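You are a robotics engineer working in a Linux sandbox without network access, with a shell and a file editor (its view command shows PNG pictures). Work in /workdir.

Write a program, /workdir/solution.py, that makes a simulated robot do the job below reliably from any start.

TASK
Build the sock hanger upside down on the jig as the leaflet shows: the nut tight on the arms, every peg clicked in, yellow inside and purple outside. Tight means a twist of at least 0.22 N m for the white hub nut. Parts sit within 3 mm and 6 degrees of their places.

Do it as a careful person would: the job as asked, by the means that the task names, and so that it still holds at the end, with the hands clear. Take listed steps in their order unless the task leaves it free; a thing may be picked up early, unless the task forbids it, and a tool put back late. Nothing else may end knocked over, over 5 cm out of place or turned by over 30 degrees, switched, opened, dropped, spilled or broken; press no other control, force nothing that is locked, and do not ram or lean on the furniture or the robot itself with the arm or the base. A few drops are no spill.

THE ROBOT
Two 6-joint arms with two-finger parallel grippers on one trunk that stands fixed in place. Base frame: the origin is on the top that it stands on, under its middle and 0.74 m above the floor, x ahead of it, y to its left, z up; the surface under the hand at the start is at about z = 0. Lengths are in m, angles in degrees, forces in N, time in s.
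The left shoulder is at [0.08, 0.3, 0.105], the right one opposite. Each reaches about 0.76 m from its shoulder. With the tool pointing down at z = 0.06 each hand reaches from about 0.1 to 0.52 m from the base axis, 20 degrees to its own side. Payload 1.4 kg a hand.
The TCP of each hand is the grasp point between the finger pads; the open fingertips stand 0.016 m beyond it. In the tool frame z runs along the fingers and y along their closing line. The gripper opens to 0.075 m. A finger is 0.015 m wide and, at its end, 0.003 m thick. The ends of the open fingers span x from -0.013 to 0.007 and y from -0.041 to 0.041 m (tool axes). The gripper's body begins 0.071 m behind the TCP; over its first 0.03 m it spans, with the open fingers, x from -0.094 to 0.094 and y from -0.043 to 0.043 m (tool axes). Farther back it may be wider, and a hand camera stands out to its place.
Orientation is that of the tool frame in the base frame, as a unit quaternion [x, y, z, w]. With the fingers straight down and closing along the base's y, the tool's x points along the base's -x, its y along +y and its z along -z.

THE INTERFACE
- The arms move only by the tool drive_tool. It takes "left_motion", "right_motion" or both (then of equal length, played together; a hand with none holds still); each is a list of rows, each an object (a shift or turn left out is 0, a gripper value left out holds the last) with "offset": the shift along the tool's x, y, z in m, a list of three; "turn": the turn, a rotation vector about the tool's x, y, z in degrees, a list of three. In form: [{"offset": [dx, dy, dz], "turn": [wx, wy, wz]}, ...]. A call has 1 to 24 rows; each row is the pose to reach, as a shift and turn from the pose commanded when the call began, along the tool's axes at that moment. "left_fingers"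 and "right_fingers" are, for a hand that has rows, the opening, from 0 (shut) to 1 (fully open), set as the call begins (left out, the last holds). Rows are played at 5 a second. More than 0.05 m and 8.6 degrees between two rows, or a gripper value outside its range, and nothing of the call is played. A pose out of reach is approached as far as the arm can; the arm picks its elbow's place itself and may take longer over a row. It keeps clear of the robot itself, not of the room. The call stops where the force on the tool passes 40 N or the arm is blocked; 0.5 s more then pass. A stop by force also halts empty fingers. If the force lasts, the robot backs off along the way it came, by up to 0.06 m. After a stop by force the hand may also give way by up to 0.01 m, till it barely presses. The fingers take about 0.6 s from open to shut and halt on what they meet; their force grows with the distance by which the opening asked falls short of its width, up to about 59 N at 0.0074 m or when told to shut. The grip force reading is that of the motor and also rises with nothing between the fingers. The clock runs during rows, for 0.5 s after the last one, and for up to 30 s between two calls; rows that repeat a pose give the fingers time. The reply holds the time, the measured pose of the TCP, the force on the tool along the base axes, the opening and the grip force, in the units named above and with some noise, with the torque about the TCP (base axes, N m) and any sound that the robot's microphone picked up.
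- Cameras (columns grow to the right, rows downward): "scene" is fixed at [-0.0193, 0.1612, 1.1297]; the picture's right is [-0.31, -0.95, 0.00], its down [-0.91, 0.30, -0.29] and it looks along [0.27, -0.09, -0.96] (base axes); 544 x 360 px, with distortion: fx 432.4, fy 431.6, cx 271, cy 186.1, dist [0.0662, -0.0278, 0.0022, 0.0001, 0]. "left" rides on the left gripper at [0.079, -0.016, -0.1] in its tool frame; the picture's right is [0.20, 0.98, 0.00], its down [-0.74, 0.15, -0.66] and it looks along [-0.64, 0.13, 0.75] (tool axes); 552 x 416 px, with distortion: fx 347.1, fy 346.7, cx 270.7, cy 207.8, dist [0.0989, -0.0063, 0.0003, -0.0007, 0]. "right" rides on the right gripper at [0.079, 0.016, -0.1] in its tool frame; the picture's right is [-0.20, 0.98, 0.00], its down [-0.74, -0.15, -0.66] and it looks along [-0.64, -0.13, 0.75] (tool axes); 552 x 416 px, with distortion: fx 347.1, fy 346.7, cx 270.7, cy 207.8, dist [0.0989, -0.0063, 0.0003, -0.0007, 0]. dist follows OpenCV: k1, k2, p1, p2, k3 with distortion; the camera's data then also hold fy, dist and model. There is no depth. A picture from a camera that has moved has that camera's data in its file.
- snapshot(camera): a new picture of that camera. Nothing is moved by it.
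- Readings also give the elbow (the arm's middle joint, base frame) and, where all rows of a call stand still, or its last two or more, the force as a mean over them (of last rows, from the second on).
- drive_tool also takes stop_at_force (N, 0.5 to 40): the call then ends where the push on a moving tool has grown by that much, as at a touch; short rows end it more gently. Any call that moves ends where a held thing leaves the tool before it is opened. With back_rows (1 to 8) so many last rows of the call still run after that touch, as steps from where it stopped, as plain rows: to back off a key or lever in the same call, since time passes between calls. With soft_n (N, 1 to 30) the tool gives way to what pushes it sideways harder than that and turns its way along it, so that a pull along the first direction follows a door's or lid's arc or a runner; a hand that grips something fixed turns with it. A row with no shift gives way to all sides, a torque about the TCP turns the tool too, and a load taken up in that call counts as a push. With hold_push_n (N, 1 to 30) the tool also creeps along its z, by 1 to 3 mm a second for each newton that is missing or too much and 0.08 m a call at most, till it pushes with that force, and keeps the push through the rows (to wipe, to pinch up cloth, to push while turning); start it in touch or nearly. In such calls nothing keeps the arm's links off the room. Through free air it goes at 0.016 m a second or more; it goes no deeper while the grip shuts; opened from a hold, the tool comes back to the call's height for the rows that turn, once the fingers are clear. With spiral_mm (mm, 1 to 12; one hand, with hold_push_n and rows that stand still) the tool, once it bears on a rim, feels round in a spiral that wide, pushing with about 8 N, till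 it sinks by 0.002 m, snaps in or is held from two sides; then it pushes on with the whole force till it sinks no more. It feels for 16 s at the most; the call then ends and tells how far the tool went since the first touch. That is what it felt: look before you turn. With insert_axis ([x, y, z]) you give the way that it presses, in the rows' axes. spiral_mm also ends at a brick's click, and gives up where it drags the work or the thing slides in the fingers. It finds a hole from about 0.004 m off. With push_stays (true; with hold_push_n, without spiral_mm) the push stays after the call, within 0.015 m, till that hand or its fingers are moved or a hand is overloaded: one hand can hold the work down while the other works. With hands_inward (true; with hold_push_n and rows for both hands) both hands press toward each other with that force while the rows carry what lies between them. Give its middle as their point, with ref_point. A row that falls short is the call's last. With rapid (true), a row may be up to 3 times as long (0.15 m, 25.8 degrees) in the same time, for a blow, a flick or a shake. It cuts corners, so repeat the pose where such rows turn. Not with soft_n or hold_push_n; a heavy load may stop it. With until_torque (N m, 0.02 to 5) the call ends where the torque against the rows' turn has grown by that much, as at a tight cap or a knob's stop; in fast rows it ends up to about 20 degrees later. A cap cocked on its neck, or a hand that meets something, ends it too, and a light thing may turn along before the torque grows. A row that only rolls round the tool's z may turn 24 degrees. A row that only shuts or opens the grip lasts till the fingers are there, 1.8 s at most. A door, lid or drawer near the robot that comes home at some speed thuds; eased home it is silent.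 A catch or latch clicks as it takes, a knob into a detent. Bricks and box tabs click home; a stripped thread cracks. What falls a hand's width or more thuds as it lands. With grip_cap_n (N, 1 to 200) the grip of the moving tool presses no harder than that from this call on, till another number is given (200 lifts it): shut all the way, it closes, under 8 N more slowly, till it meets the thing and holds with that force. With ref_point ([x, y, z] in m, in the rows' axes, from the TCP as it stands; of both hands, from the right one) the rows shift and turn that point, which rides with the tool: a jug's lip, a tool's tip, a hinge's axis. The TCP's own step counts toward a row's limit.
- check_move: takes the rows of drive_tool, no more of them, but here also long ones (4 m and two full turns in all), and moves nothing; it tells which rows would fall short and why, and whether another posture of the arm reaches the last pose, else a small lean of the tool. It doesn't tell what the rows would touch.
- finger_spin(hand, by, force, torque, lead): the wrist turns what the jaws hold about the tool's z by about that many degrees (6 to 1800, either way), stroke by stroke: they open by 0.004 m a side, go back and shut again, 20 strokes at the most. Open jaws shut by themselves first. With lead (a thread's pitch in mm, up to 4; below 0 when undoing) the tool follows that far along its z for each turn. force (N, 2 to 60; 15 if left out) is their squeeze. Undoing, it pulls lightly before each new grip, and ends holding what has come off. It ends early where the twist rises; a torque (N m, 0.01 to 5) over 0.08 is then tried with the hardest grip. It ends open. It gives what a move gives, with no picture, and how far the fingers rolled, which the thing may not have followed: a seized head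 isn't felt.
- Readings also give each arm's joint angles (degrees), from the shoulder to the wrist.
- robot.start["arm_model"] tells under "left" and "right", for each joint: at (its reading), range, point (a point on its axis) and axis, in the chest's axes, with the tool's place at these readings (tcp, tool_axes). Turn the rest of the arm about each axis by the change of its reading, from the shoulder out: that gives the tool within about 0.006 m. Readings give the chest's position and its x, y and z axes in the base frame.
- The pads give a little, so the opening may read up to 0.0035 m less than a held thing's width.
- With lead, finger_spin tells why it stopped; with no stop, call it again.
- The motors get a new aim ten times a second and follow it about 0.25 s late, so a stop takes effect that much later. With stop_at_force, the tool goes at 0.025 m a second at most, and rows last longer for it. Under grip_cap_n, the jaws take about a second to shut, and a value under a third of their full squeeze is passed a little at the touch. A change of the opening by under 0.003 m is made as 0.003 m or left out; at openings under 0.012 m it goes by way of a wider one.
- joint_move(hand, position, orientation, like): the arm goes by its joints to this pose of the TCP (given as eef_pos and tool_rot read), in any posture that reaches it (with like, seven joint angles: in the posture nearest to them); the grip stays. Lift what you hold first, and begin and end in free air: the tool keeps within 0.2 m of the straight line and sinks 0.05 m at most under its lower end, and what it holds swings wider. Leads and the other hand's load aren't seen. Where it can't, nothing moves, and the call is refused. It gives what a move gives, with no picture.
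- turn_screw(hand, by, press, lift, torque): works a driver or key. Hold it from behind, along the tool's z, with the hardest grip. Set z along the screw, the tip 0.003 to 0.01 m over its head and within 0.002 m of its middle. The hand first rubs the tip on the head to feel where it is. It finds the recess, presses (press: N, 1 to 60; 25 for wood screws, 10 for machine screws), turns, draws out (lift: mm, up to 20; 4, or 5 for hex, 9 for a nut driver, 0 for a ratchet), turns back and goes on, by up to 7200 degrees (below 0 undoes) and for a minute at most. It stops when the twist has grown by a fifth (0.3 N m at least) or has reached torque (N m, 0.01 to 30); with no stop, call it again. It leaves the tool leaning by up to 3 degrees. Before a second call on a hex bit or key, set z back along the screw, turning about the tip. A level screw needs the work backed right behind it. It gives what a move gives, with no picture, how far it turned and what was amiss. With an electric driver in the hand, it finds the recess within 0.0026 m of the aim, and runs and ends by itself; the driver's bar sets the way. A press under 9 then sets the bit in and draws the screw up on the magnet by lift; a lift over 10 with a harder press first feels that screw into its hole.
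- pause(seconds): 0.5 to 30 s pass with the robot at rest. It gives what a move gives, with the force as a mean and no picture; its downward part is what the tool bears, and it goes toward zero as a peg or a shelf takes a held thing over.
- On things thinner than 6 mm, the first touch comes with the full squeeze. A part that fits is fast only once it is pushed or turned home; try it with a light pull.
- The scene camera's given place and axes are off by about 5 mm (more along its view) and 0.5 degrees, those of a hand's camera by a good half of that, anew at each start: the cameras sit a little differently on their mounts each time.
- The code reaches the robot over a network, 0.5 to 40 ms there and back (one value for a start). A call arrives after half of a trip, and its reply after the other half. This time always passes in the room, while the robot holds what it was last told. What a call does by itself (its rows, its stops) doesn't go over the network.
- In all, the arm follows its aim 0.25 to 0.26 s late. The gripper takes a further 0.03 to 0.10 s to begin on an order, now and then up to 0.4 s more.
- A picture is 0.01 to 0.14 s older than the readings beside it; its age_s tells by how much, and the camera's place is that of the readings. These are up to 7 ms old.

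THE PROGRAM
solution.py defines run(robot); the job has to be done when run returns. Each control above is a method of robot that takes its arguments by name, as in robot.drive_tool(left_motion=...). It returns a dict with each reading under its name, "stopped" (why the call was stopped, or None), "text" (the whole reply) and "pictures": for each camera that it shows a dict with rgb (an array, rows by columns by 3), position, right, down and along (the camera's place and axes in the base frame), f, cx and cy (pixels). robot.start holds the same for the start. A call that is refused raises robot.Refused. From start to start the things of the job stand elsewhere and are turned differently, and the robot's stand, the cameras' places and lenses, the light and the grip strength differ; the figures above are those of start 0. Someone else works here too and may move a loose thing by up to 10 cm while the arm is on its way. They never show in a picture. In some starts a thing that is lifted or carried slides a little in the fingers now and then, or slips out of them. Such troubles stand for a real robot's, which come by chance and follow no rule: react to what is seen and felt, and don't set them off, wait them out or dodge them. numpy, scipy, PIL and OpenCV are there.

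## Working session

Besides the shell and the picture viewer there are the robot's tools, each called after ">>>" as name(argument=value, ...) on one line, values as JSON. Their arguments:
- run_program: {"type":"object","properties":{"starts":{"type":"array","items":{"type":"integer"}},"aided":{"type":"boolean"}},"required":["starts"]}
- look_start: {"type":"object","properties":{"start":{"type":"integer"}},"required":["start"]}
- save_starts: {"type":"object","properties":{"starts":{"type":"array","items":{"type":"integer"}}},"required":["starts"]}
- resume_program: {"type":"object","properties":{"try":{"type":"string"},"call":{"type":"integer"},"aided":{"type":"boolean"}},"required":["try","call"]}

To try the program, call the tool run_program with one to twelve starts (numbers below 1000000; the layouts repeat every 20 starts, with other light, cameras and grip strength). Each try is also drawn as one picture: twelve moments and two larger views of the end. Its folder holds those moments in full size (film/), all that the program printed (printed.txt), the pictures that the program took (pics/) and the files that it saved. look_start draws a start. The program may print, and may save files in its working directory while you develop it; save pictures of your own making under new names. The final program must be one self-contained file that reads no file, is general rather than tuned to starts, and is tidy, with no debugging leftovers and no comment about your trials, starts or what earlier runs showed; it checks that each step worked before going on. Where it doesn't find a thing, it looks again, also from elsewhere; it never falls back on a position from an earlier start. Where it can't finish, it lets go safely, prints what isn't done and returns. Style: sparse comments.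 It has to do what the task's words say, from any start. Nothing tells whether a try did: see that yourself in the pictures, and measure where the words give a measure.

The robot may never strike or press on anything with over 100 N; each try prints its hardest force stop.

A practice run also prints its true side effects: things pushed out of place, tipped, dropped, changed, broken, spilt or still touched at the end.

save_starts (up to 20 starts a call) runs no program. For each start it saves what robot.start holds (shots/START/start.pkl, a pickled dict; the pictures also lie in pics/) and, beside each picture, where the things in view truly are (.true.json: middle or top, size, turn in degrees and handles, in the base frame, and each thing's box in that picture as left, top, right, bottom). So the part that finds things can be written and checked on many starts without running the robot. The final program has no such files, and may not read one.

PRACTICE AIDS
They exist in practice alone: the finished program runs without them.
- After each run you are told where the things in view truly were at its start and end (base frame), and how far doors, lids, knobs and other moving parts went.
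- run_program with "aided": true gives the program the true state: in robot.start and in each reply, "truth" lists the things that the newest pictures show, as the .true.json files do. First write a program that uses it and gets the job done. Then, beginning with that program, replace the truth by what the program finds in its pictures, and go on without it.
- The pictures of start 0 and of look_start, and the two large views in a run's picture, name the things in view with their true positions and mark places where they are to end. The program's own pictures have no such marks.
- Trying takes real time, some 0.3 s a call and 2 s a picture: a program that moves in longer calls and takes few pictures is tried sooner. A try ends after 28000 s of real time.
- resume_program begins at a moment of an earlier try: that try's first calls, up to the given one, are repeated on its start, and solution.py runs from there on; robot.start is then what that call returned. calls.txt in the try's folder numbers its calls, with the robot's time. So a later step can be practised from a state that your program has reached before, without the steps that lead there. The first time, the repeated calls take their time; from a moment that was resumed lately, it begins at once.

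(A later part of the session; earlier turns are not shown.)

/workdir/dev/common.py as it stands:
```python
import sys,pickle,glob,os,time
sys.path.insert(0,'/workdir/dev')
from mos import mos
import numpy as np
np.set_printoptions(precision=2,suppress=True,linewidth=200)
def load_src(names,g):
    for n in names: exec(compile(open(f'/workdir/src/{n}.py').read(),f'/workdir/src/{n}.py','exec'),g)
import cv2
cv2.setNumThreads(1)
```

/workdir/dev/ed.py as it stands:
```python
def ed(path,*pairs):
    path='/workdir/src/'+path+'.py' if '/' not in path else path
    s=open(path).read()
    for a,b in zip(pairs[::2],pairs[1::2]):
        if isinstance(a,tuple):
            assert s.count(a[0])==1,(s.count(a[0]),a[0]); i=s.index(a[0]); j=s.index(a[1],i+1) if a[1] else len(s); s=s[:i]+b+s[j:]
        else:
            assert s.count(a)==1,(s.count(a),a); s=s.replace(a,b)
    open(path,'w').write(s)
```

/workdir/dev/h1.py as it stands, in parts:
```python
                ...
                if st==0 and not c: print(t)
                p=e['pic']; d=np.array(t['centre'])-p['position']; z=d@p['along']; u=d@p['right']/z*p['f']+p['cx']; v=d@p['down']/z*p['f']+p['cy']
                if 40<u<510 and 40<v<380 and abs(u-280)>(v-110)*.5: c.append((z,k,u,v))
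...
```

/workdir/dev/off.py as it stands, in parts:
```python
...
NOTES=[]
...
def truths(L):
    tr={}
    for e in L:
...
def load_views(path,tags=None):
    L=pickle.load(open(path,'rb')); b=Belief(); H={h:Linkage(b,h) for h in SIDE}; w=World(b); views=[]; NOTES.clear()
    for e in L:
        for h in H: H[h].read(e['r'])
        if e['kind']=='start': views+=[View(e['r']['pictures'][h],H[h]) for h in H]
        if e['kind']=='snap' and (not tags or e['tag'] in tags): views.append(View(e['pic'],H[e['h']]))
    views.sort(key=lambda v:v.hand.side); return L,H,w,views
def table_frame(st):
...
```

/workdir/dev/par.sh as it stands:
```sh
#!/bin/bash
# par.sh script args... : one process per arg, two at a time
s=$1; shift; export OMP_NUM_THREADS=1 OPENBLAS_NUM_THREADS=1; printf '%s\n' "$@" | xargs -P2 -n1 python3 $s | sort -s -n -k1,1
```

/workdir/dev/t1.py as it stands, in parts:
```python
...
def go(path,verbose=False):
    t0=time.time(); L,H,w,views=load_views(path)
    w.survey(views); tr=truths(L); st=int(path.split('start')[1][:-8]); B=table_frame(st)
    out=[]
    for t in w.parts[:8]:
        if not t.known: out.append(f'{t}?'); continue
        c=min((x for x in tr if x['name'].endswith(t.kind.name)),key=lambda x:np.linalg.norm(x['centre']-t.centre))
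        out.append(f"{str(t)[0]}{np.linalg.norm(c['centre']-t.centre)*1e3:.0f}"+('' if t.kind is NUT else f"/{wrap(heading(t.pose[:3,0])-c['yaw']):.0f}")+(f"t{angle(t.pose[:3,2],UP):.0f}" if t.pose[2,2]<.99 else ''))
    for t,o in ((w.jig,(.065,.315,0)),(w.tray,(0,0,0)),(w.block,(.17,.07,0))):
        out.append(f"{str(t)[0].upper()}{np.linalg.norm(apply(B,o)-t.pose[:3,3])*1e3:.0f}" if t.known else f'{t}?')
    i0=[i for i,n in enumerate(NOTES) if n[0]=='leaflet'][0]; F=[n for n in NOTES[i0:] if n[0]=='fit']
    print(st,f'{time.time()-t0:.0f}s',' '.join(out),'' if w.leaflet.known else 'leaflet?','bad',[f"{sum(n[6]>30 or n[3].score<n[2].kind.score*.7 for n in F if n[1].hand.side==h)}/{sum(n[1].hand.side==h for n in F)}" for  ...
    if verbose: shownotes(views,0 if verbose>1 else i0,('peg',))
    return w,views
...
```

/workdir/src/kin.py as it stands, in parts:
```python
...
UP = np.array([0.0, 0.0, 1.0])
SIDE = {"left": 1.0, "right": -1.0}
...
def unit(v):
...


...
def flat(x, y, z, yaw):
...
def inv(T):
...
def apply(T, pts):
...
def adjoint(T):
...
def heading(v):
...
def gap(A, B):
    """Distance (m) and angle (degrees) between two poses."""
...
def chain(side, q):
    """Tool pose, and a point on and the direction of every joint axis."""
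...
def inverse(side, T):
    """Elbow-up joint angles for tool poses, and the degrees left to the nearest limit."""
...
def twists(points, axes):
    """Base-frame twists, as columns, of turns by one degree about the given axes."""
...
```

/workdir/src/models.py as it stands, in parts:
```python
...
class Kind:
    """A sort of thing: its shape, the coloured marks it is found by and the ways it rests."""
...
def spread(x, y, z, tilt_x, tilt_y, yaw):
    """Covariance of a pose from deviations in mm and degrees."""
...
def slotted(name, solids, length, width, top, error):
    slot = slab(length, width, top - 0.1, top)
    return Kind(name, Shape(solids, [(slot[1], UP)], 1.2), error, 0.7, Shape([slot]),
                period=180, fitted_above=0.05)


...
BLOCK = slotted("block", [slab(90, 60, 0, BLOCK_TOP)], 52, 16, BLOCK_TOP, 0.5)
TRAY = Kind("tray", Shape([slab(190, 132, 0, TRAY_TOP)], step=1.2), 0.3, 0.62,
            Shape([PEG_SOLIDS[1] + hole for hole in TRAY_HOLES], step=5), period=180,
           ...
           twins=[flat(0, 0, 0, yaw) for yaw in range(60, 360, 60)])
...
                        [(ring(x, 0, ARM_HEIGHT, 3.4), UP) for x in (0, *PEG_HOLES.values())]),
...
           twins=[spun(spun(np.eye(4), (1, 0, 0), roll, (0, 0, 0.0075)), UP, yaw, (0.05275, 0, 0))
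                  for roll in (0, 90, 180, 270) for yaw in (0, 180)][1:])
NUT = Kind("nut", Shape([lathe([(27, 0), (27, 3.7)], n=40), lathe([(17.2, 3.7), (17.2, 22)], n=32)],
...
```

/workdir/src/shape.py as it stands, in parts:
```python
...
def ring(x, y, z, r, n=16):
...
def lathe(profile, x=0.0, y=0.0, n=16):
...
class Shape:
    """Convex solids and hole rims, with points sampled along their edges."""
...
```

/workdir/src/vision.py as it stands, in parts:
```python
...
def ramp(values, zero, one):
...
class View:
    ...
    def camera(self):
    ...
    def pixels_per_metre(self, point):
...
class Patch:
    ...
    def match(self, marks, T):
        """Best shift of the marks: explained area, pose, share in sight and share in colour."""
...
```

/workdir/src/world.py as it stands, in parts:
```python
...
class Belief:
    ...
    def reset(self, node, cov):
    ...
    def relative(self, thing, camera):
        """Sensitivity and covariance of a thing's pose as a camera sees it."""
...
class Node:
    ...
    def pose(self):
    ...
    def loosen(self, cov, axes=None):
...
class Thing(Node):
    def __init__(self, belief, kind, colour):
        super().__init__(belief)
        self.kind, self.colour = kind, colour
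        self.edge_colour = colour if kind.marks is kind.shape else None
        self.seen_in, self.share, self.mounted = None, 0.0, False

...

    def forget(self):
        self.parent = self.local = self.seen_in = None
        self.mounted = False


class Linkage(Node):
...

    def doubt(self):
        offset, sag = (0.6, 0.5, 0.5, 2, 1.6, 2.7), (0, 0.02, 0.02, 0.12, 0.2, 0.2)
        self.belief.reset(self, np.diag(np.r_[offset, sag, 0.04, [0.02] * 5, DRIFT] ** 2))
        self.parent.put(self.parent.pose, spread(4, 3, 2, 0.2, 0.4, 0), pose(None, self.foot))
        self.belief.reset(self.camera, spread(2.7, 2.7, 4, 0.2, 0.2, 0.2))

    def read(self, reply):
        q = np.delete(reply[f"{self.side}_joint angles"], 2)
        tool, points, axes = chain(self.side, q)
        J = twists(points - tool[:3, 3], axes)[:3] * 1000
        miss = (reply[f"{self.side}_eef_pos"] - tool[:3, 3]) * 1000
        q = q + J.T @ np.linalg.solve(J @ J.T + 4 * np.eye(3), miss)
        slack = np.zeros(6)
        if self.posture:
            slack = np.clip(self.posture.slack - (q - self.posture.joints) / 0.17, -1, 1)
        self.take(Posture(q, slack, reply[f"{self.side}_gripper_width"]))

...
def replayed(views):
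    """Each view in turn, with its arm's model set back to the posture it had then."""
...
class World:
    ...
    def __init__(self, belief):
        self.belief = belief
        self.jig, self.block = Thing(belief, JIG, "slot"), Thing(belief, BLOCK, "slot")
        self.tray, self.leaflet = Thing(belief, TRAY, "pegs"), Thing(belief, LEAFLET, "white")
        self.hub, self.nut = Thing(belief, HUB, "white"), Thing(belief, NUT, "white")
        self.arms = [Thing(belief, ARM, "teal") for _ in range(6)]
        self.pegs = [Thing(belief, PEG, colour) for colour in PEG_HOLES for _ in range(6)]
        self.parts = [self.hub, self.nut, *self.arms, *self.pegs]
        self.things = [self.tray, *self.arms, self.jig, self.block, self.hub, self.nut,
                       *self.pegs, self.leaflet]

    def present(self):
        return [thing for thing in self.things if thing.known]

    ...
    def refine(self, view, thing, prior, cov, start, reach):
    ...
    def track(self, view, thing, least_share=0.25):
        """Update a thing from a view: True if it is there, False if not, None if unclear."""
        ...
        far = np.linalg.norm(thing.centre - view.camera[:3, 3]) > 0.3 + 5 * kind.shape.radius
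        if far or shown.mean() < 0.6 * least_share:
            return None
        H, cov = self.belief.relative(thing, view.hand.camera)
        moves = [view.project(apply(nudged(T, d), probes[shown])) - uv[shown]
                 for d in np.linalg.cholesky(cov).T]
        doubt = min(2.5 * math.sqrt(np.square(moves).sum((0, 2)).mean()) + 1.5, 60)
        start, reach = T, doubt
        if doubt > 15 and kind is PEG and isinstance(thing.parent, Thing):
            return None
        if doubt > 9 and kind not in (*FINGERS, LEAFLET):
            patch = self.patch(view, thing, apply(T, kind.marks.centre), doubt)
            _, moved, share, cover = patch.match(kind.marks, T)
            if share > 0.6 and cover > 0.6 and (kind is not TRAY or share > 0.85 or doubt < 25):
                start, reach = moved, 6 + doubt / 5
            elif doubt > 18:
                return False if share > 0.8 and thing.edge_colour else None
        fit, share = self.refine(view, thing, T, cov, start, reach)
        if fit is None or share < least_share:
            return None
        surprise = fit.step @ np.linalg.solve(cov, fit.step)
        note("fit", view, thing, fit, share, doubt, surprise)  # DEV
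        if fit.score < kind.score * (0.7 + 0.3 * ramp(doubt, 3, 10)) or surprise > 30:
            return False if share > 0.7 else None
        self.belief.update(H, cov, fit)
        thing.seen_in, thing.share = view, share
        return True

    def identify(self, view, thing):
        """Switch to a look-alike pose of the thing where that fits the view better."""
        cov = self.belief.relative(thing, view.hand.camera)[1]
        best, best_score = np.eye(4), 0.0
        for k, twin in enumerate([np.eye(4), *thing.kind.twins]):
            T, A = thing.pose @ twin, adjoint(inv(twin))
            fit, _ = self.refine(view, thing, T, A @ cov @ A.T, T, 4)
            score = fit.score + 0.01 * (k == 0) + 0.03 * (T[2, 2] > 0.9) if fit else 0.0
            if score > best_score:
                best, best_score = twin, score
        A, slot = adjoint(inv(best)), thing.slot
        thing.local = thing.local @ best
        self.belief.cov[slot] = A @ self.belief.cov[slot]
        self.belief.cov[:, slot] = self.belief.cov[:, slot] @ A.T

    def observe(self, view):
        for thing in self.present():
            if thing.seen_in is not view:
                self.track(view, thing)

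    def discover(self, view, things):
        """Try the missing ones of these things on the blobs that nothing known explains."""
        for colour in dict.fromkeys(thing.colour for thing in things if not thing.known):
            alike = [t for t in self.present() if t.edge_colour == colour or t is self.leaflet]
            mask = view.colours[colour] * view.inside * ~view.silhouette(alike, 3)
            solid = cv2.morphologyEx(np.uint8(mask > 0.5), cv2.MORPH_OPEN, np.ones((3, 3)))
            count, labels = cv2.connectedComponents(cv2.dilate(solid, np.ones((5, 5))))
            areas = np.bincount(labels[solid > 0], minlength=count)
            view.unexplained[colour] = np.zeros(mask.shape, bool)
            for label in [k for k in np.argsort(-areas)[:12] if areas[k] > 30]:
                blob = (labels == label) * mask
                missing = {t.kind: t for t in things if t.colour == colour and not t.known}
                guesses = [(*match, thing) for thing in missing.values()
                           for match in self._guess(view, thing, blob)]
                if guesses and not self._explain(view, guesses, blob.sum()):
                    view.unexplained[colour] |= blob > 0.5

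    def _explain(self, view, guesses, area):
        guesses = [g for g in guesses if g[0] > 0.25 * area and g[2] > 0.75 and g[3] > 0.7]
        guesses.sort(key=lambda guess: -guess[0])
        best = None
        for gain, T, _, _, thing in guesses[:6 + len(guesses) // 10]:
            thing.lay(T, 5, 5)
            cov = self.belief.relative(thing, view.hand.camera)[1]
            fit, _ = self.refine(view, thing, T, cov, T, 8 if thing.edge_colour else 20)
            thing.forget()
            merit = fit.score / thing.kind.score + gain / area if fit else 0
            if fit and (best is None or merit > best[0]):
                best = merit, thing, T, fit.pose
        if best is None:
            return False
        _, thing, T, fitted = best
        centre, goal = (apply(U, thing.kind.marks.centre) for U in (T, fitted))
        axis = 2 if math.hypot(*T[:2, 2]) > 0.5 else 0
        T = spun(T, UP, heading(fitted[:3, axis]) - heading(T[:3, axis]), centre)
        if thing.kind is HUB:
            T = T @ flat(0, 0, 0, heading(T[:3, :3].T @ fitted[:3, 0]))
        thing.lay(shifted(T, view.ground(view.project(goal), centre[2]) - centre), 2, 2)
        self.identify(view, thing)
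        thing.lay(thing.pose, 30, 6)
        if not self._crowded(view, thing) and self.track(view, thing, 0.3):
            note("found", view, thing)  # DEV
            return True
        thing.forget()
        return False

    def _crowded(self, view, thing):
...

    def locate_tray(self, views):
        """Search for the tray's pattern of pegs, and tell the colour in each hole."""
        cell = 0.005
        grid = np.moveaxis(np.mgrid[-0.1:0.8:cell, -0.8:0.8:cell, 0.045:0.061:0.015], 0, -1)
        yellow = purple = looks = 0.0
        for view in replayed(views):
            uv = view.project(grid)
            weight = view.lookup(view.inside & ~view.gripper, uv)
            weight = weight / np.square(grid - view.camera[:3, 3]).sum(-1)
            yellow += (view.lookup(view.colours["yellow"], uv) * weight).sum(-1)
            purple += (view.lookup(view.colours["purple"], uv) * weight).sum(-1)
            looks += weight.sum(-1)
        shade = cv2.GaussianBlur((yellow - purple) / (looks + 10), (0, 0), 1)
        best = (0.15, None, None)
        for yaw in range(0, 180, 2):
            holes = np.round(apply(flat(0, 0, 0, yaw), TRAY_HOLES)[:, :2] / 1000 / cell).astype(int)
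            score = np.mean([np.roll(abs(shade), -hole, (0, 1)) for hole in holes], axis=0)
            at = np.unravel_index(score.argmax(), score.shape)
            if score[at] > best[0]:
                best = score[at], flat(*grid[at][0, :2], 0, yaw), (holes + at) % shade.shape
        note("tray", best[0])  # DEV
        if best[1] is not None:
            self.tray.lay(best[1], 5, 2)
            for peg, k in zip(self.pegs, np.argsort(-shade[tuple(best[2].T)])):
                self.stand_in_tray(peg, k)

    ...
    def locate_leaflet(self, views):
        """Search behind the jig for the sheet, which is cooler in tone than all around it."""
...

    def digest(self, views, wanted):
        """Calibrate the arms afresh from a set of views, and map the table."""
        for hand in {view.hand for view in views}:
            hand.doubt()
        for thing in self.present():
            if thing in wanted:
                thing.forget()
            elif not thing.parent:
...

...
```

View /workdir/v/a.png

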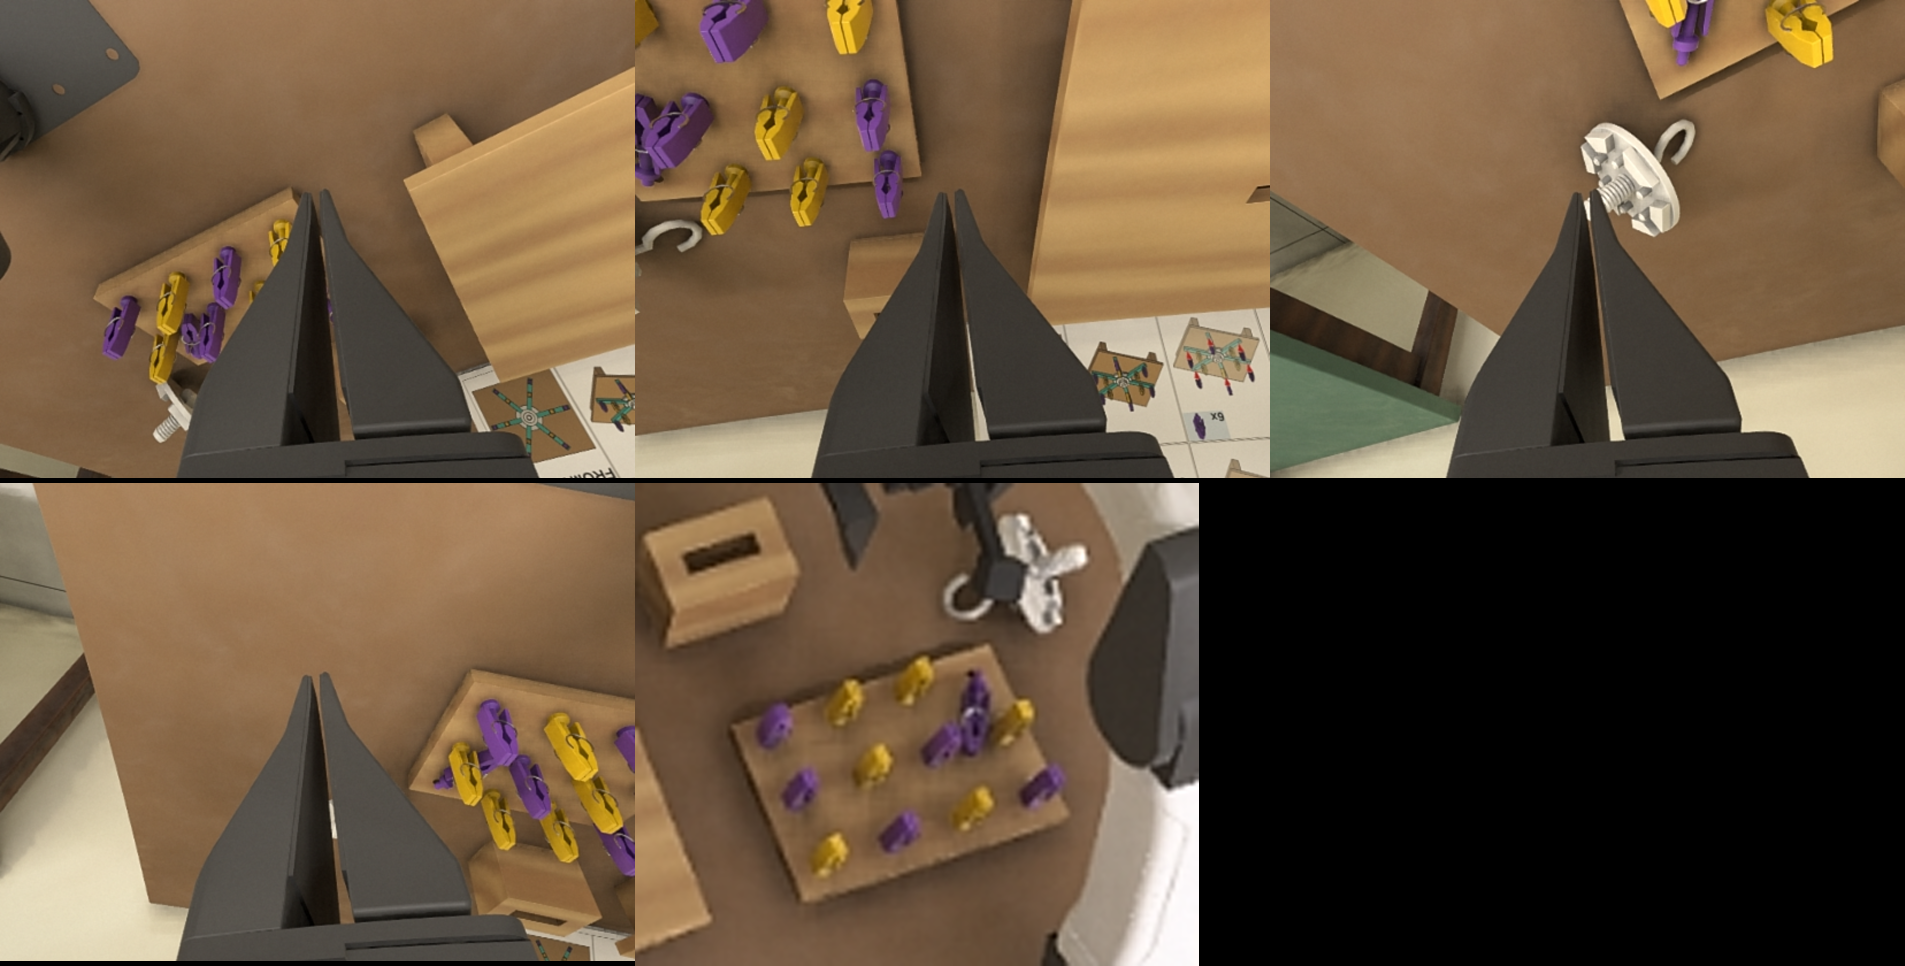

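```bash
cd /workdir && python3 - <<'E'
import sys; sys.path.insert(0,'dev')
from off import *
for st in range(20):
    L=pickle.load(open(glob.glob(f'runs/00[78]_start{st}/log.pkl')[0],'rb')); tr=truths(L)
    P=[t for t in tr if 'peg' in t['name']]
    print(st,len(P),[(t['name'][:1],t['centre'],t['yaw'],t['tilt']) for t in P if t['tilt']>1 or abs(t['centre'][2]-.037)>.001],[(t['name'],t['centre'],t['tilt']) for t in tr if 'peg' not in t['name'] and t['name']!='hanger hub' and (t['tilt']>1 or t['name'][-3:] not in('arm','nut'))], sum('arm' in t['name'] for t in tr))
E
```

```text
0 9 [] [] 6
1 8 [] [] 6
2 8 [] [] 6
3 10 [] [] 6
4 10 [] [] 6
5 11 [] [] 6
6 8 [] [] 6
7 9 [] [] 6
8 8 [] [] 6
9 12 [] [] 6
10 10 [] [] 6
11 9 [] [] 6
12 9 [] [] 6
13 10 [] [] 6
14 8 [] [] 6
15 8 [] [] 6
16 8 [] [] 6
17 11 [] [] 6
18 11 [] [] 6
19 8 [] [] 6
```

```bash
cd /workdir && python3 - <<'E'
import sys; sys.path.insert(0,'dev')
from off import *
ims=[]
for st in range(20):
    L=pickle.load(open(glob.glob(f'runs/00[78]_start{st}/log.pkl')[0],'rb')); c=[]; C=table_frame(st)[:3,3]+.03*UP
    for p in [L[0]['r']['pictures']['scene']]+[e['pic'] for e in L if e['kind']=='snap']:
        d=C-p['position']; z=d@p['along']; u=d@p['right']/z*p['f']+p['cx']; v=d@p['down']/z*p['f']+p['cy']
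        c.append((abs(v-100)+.3*abs(abs(u-276)-100),z,u,v,p))
    for _,z,u,v,p in [c[0],min(c[1:],key=lambda x:x[0]+1e4*(x[1]<0))]:
        r=int(.13/z*p['f']); im=cv2.getRectSubPix(np.ascontiguousarray(p['rgb'][...,::-1]),(2*r,2*r),(u,v)); im=cv2.resize(im,(230,230),interpolation=cv2.INTER_CUBIC); cv2.putText(im,f'{st}',(3,15),0,.5,(0,0,255),2); ims.append(im)
mos(ims,'v/a.png',8)
E
```

```text
(no output)
```

View /workdir/v/a.png

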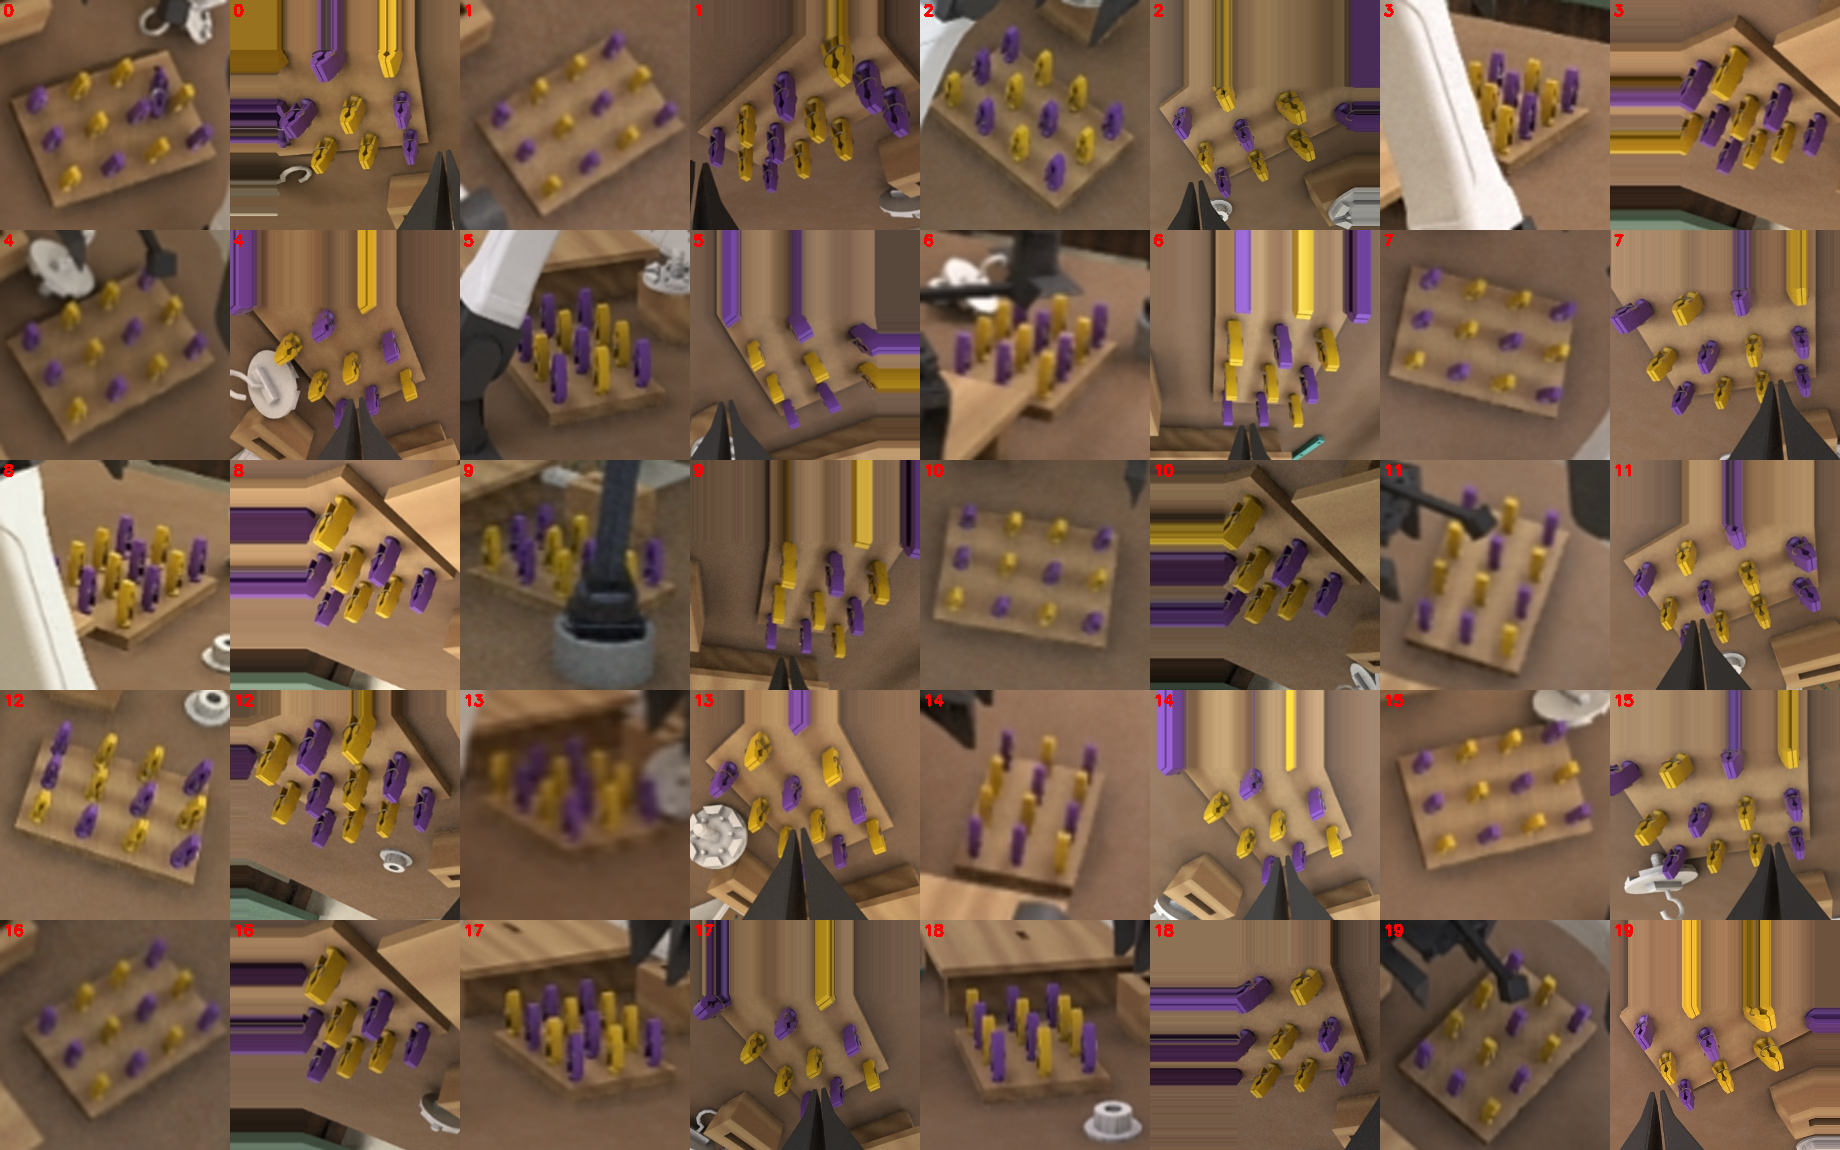

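```bash
cd /workdir && cd dev && python3 - <<'E'
from ed import ed
ed('models',
("ARM = Kind(","           twins=[spun"),
'''ARM = Kind("arm", Shape([box(-8.5, 22, -7, 7, 4, ARM_HEIGHT), box(22, 114, -7, 7, 0, ARM_HEIGHT)],
                        [(ring(x, 0, ARM_HEIGHT, 3.4), UP) for x in (0, *PEG_HOLES.values())]
                        + [(ring(x, 0, 0 if x else 4, 3.4), -UP) for x in (0, *PEG_HOLES.values())]),
           0.1, 0.68, rests=[(0, 0), (90, 0), (-90, 0), (180, 0)],
''',"error, 0.7, Shape([slot])","error, 0.78, Shape([slot])","step=1.2), 0.3, 0.62,","step=1.2), 0.5, 0.8,")
ed('world',
"self.seen_in, self.share, self.mounted = None, 0.0, False","self.seen_in, self.share, self.clearest, self.mounted = None, 0.0, 0.0, False",
"        self.mounted = False\n","        self.mounted, self.clearest = False, 0.0\n",
("    def doubt(self):","    def read("),
'''    def doubt(self, share=1.0):
        """Give up all, or a share, of the trust in what has been learned about the arm."""
        if share == 1:
            for node in (self, self.parent, self.camera):
                self.belief.reset(node, 0)
        offset, sag = (0.6, 0.5, 0.5, 2, 1.6, 2.7), (0, 0.02, 0.02, 0.12, 0.2, 0.2)
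        deviations = share * np.r_[offset, sag, 0.04, [0.02] * 5, DRIFT]
        self.belief.cov[self.slot, self.slot] += np.diag(deviations ** 2)
        self.parent.loosen(share ** 2 * spread(4, 3, 2, 0.2, 0.4, 0), pose(None, self.foot))
        self.camera.loosen(share ** 2 * spread(2.7, 2.7, 4, 0.2, 0.2, 0.2))

''',
("        self.things = [self.tray,","    def present("),
'''        self.things = [self.jig, *self.arms, self.block, self.hub, self.nut, *self.pegs,
                       self.tray, self.leaflet]

''',
("        if doubt > 15 and kind is PEG","        fit, share = self.refine(view, thing, T, cov, start"),
'''        if kind is TRAY and doubt > 6 or (
                kind is PEG and doubt > 0.018 * view.pixels_per_metre(thing.centre)
                and isinstance(thing.parent, Thing)):
            return None
        if doubt > 9 and kind not in (*FINGERS, LEAFLET):
            patch = self.patch(view, thing, apply(T, kind.marks.centre), doubt)
            _, moved, share, cover = patch.match(kind.marks, T)
            if share > 0.6 and cover > 0.6:
                start, reach = moved, 6 + doubt / 5
            elif doubt > 18:
                return False if share > 0.8 and thing.edge_colour else None
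''',
("        if fit.score < kind.score * (0.7","        self.belief.update"),
'''        if fit.score < kind.score * (0.75 + 0.25 * ramp(doubt, 3, 10)):
            return False if share > 0.7 else None
        if surprise > 30:
            thing.unsettle(1.0)
            view.hand.doubt(0.03)
            return None
''',
"    def forget(self):",'''    def unsettle(self, shift):
        if isinstance(self.parent, Thing):
            return self.parent.unsettle(shift / 2)
        turn = math.degrees(shift / 1000 / self.kind.shape.radius)
        free = 1.0 if self.parent or self.kind is HUB else 0.1
        self.loosen(spread(shift, shift, free * shift, free * turn, free * turn, turn),
                    pose(None, self.centre))

    def forget(self):''',
("    def identify(","    def discover("),
'''    def identify(self, view, thing):
        """Switch to a look-alike pose of the thing where that explains more of the view."""
        cov = self.belief.relative(thing, view.hand.camera)[1]
        twins, merits = [np.eye(4), *thing.kind.twins], []
        stands = [s for s in (self.jig, self.block) if s.known and thing.kind is HUB
                  and thing.pose[2, 2] > 0.9 and gap(s.pose, thing.pose)[0] < 0.1]
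        for twin in twins:
            T, A = thing.pose @ twin, adjoint(inv(twin))
            fit, _ = self.refine(view, thing, T, A @ cov @ A.T, T, 4)
            merit = fit.count * (fit.score - 0.45 + 0.015 * (T[2, 2] > 0.9)) if fit else 0.0
            merits.append(merit + sum(50 * abs(s.pose[:3, 0] @ T[:3, 0]) for s in stands))
        merits[0] += 0.5
        thing.relabel(twins[np.argmax(merits)])

    def observe(self, view):
        for thing in self.present() * 2:
            if thing.seen_in is not view and self.track(view, thing):
                clear = thing.share ** 2 * view.pixels_per_metre(thing.centre)
                if thing.kind.twins and not thing.parent and clear > 1.1 * thing.clearest:
                    thing.clearest = clear
                    self.identify(view, thing)

''',
"    def unsettle(self, shift):",'''    def relabel(self, twin):
        A, cov = adjoint(inv(twin)), self.belief.cov
        self.local = self.local @ twin
        cov[self.slot] = A @ cov[self.slot]
        cov[:, self.slot] = cov[:, self.slot] @ A.T

    def unsettle(self, shift):''',
"        if not self._crowded(view, thing) and self.track(view, thing, 0.3):","        least_share = 0.3 if thing is self.jig else 0.55\n        if not self._crowded(view, thing) and self.track(view, thing, least_share):",
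("    def digest(",None),
'''    def locate_block(self, views):
        """Search for the block under a standing hub, which hides its slot."""
        best = (BLOCK.score, None)
        for view in replayed(views):
            if not self.track(view, self.hub, 0.7):
                continue
            for yaw, (x, y) in itertools.product((0, 60, 120), [(0, 0)] + [
                    (x, y) for x in np.linspace(-0.045, 0.045, 7) for y in (-0.037, 0.037)]):
                T = flat(*self.hub.pose[:2, 3], 0, heading(self.hub.pose[:3, 0]) + yaw)
                T = T @ flat(x, y, 0, 0)
                fit, share = self.refine(view, self.block, T, spread(6, 6, 0.5, 0.2, 0.2, 4), T, 12)
                if fit and share > 0.3 and fit.score > best[0]:
                    best = fit.score, flat(*fit.pose[:2, 3], 0, heading(fit.pose[:3, 0]))
        if best[1] is not None:
            self.block.lay(best[1], 2, 2)
            self.hub.clearest = 0.0

    def digest(self, views, wanted):
        """Calibrate the arms afresh from a set of views, and map the table."""
        for hand in {view.hand for view in views}:
            hand.doubt()
        for thing in self.present():
            if thing in wanted:
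                thing.forget()
            elif not thing.parent:
                thing.lay(thing.pose, 4, 1.5)
        for view in replayed(views):
            if view.posture.opening > 0.03:
                for finger in view.hand.parts[:2]:
                    self.track(view, finger)
            self.observe(view)
            self.discover(view, wanted)

    def survey(self, views):
        self.digest(views, [*self.arms, self.jig, self.block])
        self.locate_tray(views)
        if self.jig.known:
            self.locate_leaflet(views)
        self.digest(views, [*self.arms, self.hub, self.nut])
        if self.hub.known and self.hub.pose[2, 2] > 0.9 and not self.block.known:
            self.locate_block(views)
        self.digest(views, [])
''')
ed('world',"locate_tray","locate_tray") if 0 else 0
ed('/workdir/dev/t1.py',"i0=[i for i,n in enumerate(NOTES) if n[0]=='leaflet'][0]","i0=[i for i,n in enumerate(NOTES) if n[0]=='fit' and n[2] is H['left'].parts[0]][-1]")
E
cd ..; time dev/par.sh dev/t1.py $(seq 0 19)
```

```text
0 20s h2/-1t54 nut? a3/0 a2/0 a2/-0 a2/-0 a2/-0 a3/0 J2 T2 B1  bad ['0/36', '10/67']
1 54s hub? n1 arm? a1/-0 a1/0 a1/0 a1/-0 a1/0 J0 T0 B0  bad ['10/100', '2/70']
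2 32s h2/0 n1 a6/1 a4/0 a5/0 a6/0 a7/0 a5/-0 J4 T1 B2  bad ['2/42', '6/83']
3 18s h5/59 n1 a9/-0 a9/-1 a5/-1 a8/-0 a8/-1 a7/-0 J5 T3 block?  bad ['2/55', '4/69']
4 22s h1/-0t140 nut? a2/-1 a2/-0 a2/0 a3/-0 a2/-0 a3/0 J1 T1 B1  bad ['2/40', '2/73']
5 23s h1/180 n1 arm? arm? a3/-0 a2/-0 a3/-0 a3/0 J2 T1 B1  bad ['3/35', '2/61']
6 20s h3/-0t140 nut? arm? arm? a4/-1 a5/0 a6/-0 a6/-0 J4 T3 B2  bad ['0/63', '6/56']
7 35s hub? n9 a3/-1 a5/0 a4/-1 a6/-1 a6/-0 a5/0 J6 T7 B8  bad ['0/40', '6/70']
8 35s h1/1t139 n2 a2/0 a3/1 a3/0 a3/0 a2/-0 a3/-0 J2 T2 B2  bad ['2/50', '4/78']
9 19s h4/-0t140 nut? arm? arm? arm? a4/-0 a6/-0 a5/-0 J3 T1 B2  bad ['0/57', '4/50']
10 36s h4/-180t140 n3 a4/0 a4/0 a4/0 a3/-0 a3/0 a4/-0 J3 T4 B4  bad ['0/51', '2/85']
11 34s hub? n9 a4/-1 a3/-1 a5/-0 a10/-0 a8/-1 a8/-1 J5 T7 B8  bad ['0/32', '2/69']
12 28s h4/-1t139 n2 arm? arm? a5/-0 a7/-1 a7/-1 a7/-1 J4 T3 B3  bad ['2/70', '4/84']
13 27s h4/46t54 nut? a4/0 a4/0 a3/-0 a4/-0 a22/0t90 a4/-0 J4 T5 B4  bad ['0/40', '4/70']
14 33s hub? n4 a2/0 a2/1 a2/0 a2/0 a4/1 a2/0 J2 T4 B4  bad ['0/34', '4/67']
15 22s h6/1t139 n6 a9/0 a8/1 a6/0 a4/1 a10/1 a9/1 J6 T4 B6  bad ['0/43', '4/74']
16 32s h3/-1t55 n0 a7/-0 a5/-1 a3/-1 a5/-0 a7/-0 a7/-0 J3 T2 B3  bad ['3/43', '4/74']
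17 32s hub? n3 a5/0 a5/0 a4/-0 a5/-0 a5/-0 a5/-0 J4 T4 B4  bad ['4/42', '0/74']
18 30s h3/-2t140 n2 a3/-1 a3/0 a1/-0 a1/-1 a3/-0 a3/-0 J2 T2 B2  bad ['0/28', '2/68']
19 34s hub? nut? arm? a1/0 a2/-0 a1/-0 a1/-0 a2/-0 J1 T2 block?  bad ['2/35', '3/56']
real	5m1.433s
user	9m46.586s
sys	0m4.461s
```

```bash
cd /workdir && cat > dev/k1.py <<'E'
from off import *
for st in range(0,20,3):
  L=pickle.load(open(glob.glob(f'runs/00[78]_start{st}/log.pkl')[0],'rb'))
  for h in SIDE:
    D=[];Tq=[];M=[];prev=None
    for e in L:
        if e['kind']!='move' or e['h']!=h: continue
        r=e['r']; q=np.delete(r[h+'_joint angles'],2); T,P,A=chain(h,q); J=twists(P-T[:3,3],A)*57.3
        if prev is not None:
            D.append(inverse(h,e['cmd'])[0]-q); Tq.append(-J.T@np.r_[r.get(h+'_mean force',r[h+'_ft_force']),r[h+'_moment']]); M.append(q-prev)
        prev=q
    D,Tq,M=map(np.array,(D,Tq,M))
    print(st,h[0],'K',(D*Tq).sum(0)/(D*D).sum(0),'lag+',np.array([np.median(D[M[:,j]>2,j]) if (M[:,j]>2).any() else 0 for j in range(6)]),'lag-',np.array([np.median(D[M[:,j]<-2,j]) if (M[:,j]<-2).any() else 0 for j in range(6)]))
print(np.c_[M,D,Tq])
E
python3 dev/k1.py
```

```text
0 l K [ 0.15 -0.21  0.76 -0.29 -0.15 -0.04] lag+ [0.18 0.22 0.15 0.14 0.   0.38] lag- [-0.2  -0.26  0.14 -0.35  0.   -0.27]
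0 r K [ 0.11 -0.64  1.58  0.27 -0.21 -0.02] lag+ [0.03 0.04 0.25 0.25 0.   0.08] lag- [-0.15 -0.24 -0.21  0.1   0.   -0.49]
3 l K [ 0.22 -0.54  1.72 -0.21 -0.12 -0.03] lag+ [0.03 0.13 0.23 0.16 0.   0.23] lag- [-0.17 -0.24 -0.36 -0.15  0.   -0.14]
3 r K [ 0.28 -0.5   1.93  0.48 -0.31 -0.06] lag+ [0.17 0.1  0.1  0.19 0.   0.38] lag- [-0.05 -0.14 -0.16 -0.25  0.   -0.15]
6 l K [ 0.4  -0.54  1.82  0.22 -0.3  -0.16] lag+ [ 0.15  0.16  0.16  0.16  0.   -0.07] lag- [-0.22 -0.16 -0.31 -0.15  0.   -0.2 ]
6 r K [ 0.13 -0.57  1.96 -0.14 -0.12 -0.07] lag+ [0.07 0.09 0.19 0.14 0.   0.38] lag- [-0.09 -0.06 -0.21 -0.25  0.   -0.12]
9 l K [ 0.08 -0.29  1.21 -0.01 -0.08 -0.  ] lag+ [-0.03  0.23  0.3   0.2   0.    0.33] lag- [-0.05 -0.24 -0.36 -0.3   0.   -0.3 ]
9 r K [ 0.22 -0.38  1.27 -0.31 -0.14 -0.02] lag+ [0.25 0.18 0.18 0.15 0.   0.23] lag- [-0.21 -0.04 -0.46 -0.15  0.   -0.34]
12 l K [ 0.24 -0.41  1.05  0.53 -0.09  0.01] lag+ [0.13 0.03 0.14 0.04 0.   0.13] lag- [-0.22 -0.16 -0.36 -0.    0.   -0.22]
12 r K [ 0.3  -0.12  1.05  0.05 -0.24 -0.08] lag+ [0.15 0.09 0.17 0.19 0.   0.38] lag- [-0.02 -0.06 -0.31  0.05  0.   -0.12]
15 l K [ 0.31 -0.68  1.86  0.05 -0.1  -0.03] lag+ [0.1  0.13 0.18 0.21 0.   0.18] lag- [-0.2  -0.24 -0.21 -0.15  0.   -0.21]
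15 r K [ 0.32 -0.61  1.73 -0.27 -0.22 -0.07] lag+ [0.08 0.1  0.23 0.19 0.   0.18] lag- [-0.25 -0.26 -0.16 -0.25  0.   -0.26]
18 l K [ 0.16 -0.24  0.77  0.1  -0.14  0.09] lag+ [0.37 0.33 0.23 0.2  0.   0.18] lag- [-0.09 -0.06 -0.21 -0.1   0.   -0.01]
18 r K [-0.1   0.22 -0.14 -0.28  0.27 -0.03] lag+ [-0.12 -0.03  0.03  0.16  0.    0.23] lag- [-0.14 -0.04 -0.36 -0.05  0.   -0.1 ]
[[  0.   -25.5   18.5   -5.5    0.     0.     0.     0.06  -0.31  -0.05   0.2   -0.    -0.19   0.31   0.83   0.43   0.12  -0.01]
 [ 35.3    0.3   -0.1   -0.3    0.3    0.2   -0.3   -0.24  -0.21   0.25  -0.1   -0.2    0.13  -0.15  -0.32  -0.16  -0.07   0.05]
 [ 29.9   -0.1   -0.3    0.4   -0.1    0.1   -0.2   -0.14   0.09  -0.15   0.    -0.3    0.17  -0.26  -0.8   -0.44  -0.1    0.02]
 [  3.5    7.3    2.1   10.1    0.3  -16.4    0.1   -0.19   0.48   0.03   0.03  -0.12   0.11  -0.03  -0.12  -0.1   -0.02  -0.03]
 [-17.7   -9.7    8.     4.    -1.    86.8   -0.05  -0.06   0.     0.15  -0.03   0.27  -0.09   0.02   0.04  -0.01   0.07   0.02]
 [-20.6   17.5  -14.    -5.1    0.5  -45.2   -0.17  -0.    -0.48   0.1   -0.22  -0.26  -0.08  -0.23  -0.52  -0.23  -0.     0.04]
 [-11.8   -2.9    2.6    0.1    0.8  -76.7    0.16  -0.16   0.06  -0.05   0.16  -0.08  -0.25   0.05   0.49   0.39   0.13   0.01]
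 [-38.4    3.6   -4.     0.1   -0.5   51.    -0.2    0.38  -0.24  -0.04  -0.1    0.2   -0.14  -0.1   -0.41  -0.3    0.09   0.03]
 [-15.   -15.9    5.3   -9.     0.     0.2   -0.2   -0.04   0.09  -0.35  -0.1   -0.    -0.1    0.17   0.47   0.28   0.05  -0.03]
 [-35.1    3.8    0.3    5.3   -0.2    0.1   -0.1   -0.05   0.19   0.16   0.1   -0.1   -0.13  -0.35  -1.06  -0.5    0.1   -0.03]
 [ 19.    -6.2    9.8    8.5    0.8  -71.    -0.05   0.04   0.     0.25   0.03  -0.07   0.11   0.11   0.63   0.44  -0.19   0.07]]
```

```bash
cd /workdir && cat > dev/g1.py <<'E'
from off import *
HAND=[box(-96,7,-45,45,-101,-59),lathe([(32,-203),(32,-101)],x=-44,n=8),box(62,98,-35,35,-122,-84),rod((-20,0,-120),(70,0,-112),8)]
ims=[]
for st,h in [(3,'left'),(8,'left'),(5,'right'),(18,'right'),(2,'left'),(12,'left')]:
    S=pickle.load(open(f'shots/{st}/start.pkl','rb')); p=S['pictures']['scene']; q=np.delete(S[h+'_joint angles'],2); T,P,A=chain(h,q)
    K=np.array([[p['f'],0,p['cx']],[0,p['fy'],p['cy']],[0,0,1]]); R=np.array([p['right'],p['down'],p['along']])
    pr=lambda X:cv2.projectPoints((np.atleast_2d(X)-p['position'])@R.T,np.zeros(3),np.zeros(3),K,np.array(p['dist'],float))[0][:,0]
    im=cv2.resize(np.uint8(255*(p['rgb'][...,::-1]/255)**.6),None,fx=3,fy=3,interpolation=cv2.INTER_CUBIC)
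    for s in HAND+[f*(1,s,1)+(0,37.5*s,0) for f in FINGER_SOLIDS for s in (1,-1)]: cv2.polylines(im,[cv2.convexHull(np.int32(pr(apply(T,s.reshape(-1,3)/1e3))*3+1))],True,(0,0,255),1)
    for s in [lathe([(38,0),(38,70)],60,300*SIDE[h]),lathe([(52,0),(52,40)])]: cv2.polylines(im,[cv2.convexHull(np.int32(pr(s.reshape(-1,3)/1e3)*3+1))],True,(0,0,255),1)
    crook=unit(np.cross(P[3]-P[2],A[2]))
    for c,r in [(P[1],.05),(P[1]*.5+P[2]*.5,.04),(P[2],.05),(P[2]*.7+P[3]*.3+.045*crook,.04),(P[2]*.35+P[3]*.65+.02*crook,.035),(P[3],.045),(P[4]+.05*A[4],.04),(P[4]*.5+P[3]*.5+.04*A[4],.04)]:
        cv2.circle(im,tuple(np.int32(pr(c)[0]*3).tolist()),int(3*r*p['f']/((c-p['position'])@R[2])),(255,0,0),1)
    U=pr(np.vstack([P,T[:3,3],P[0]*(1,1,0)]))*3; c=(U.max(0)+U.min(0))/2; r=int(np.ptp(U,axis=0).max()*.68)
    ims.append(cv2.resize(cv2.getRectSubPix(im,(2*r,2*r),tuple(c)),(660,660),interpolation=cv2.INTER_AREA))
mos(ims,'v/a.png',3)
E
python3 dev/g1.py
```

```text
(no output)
```

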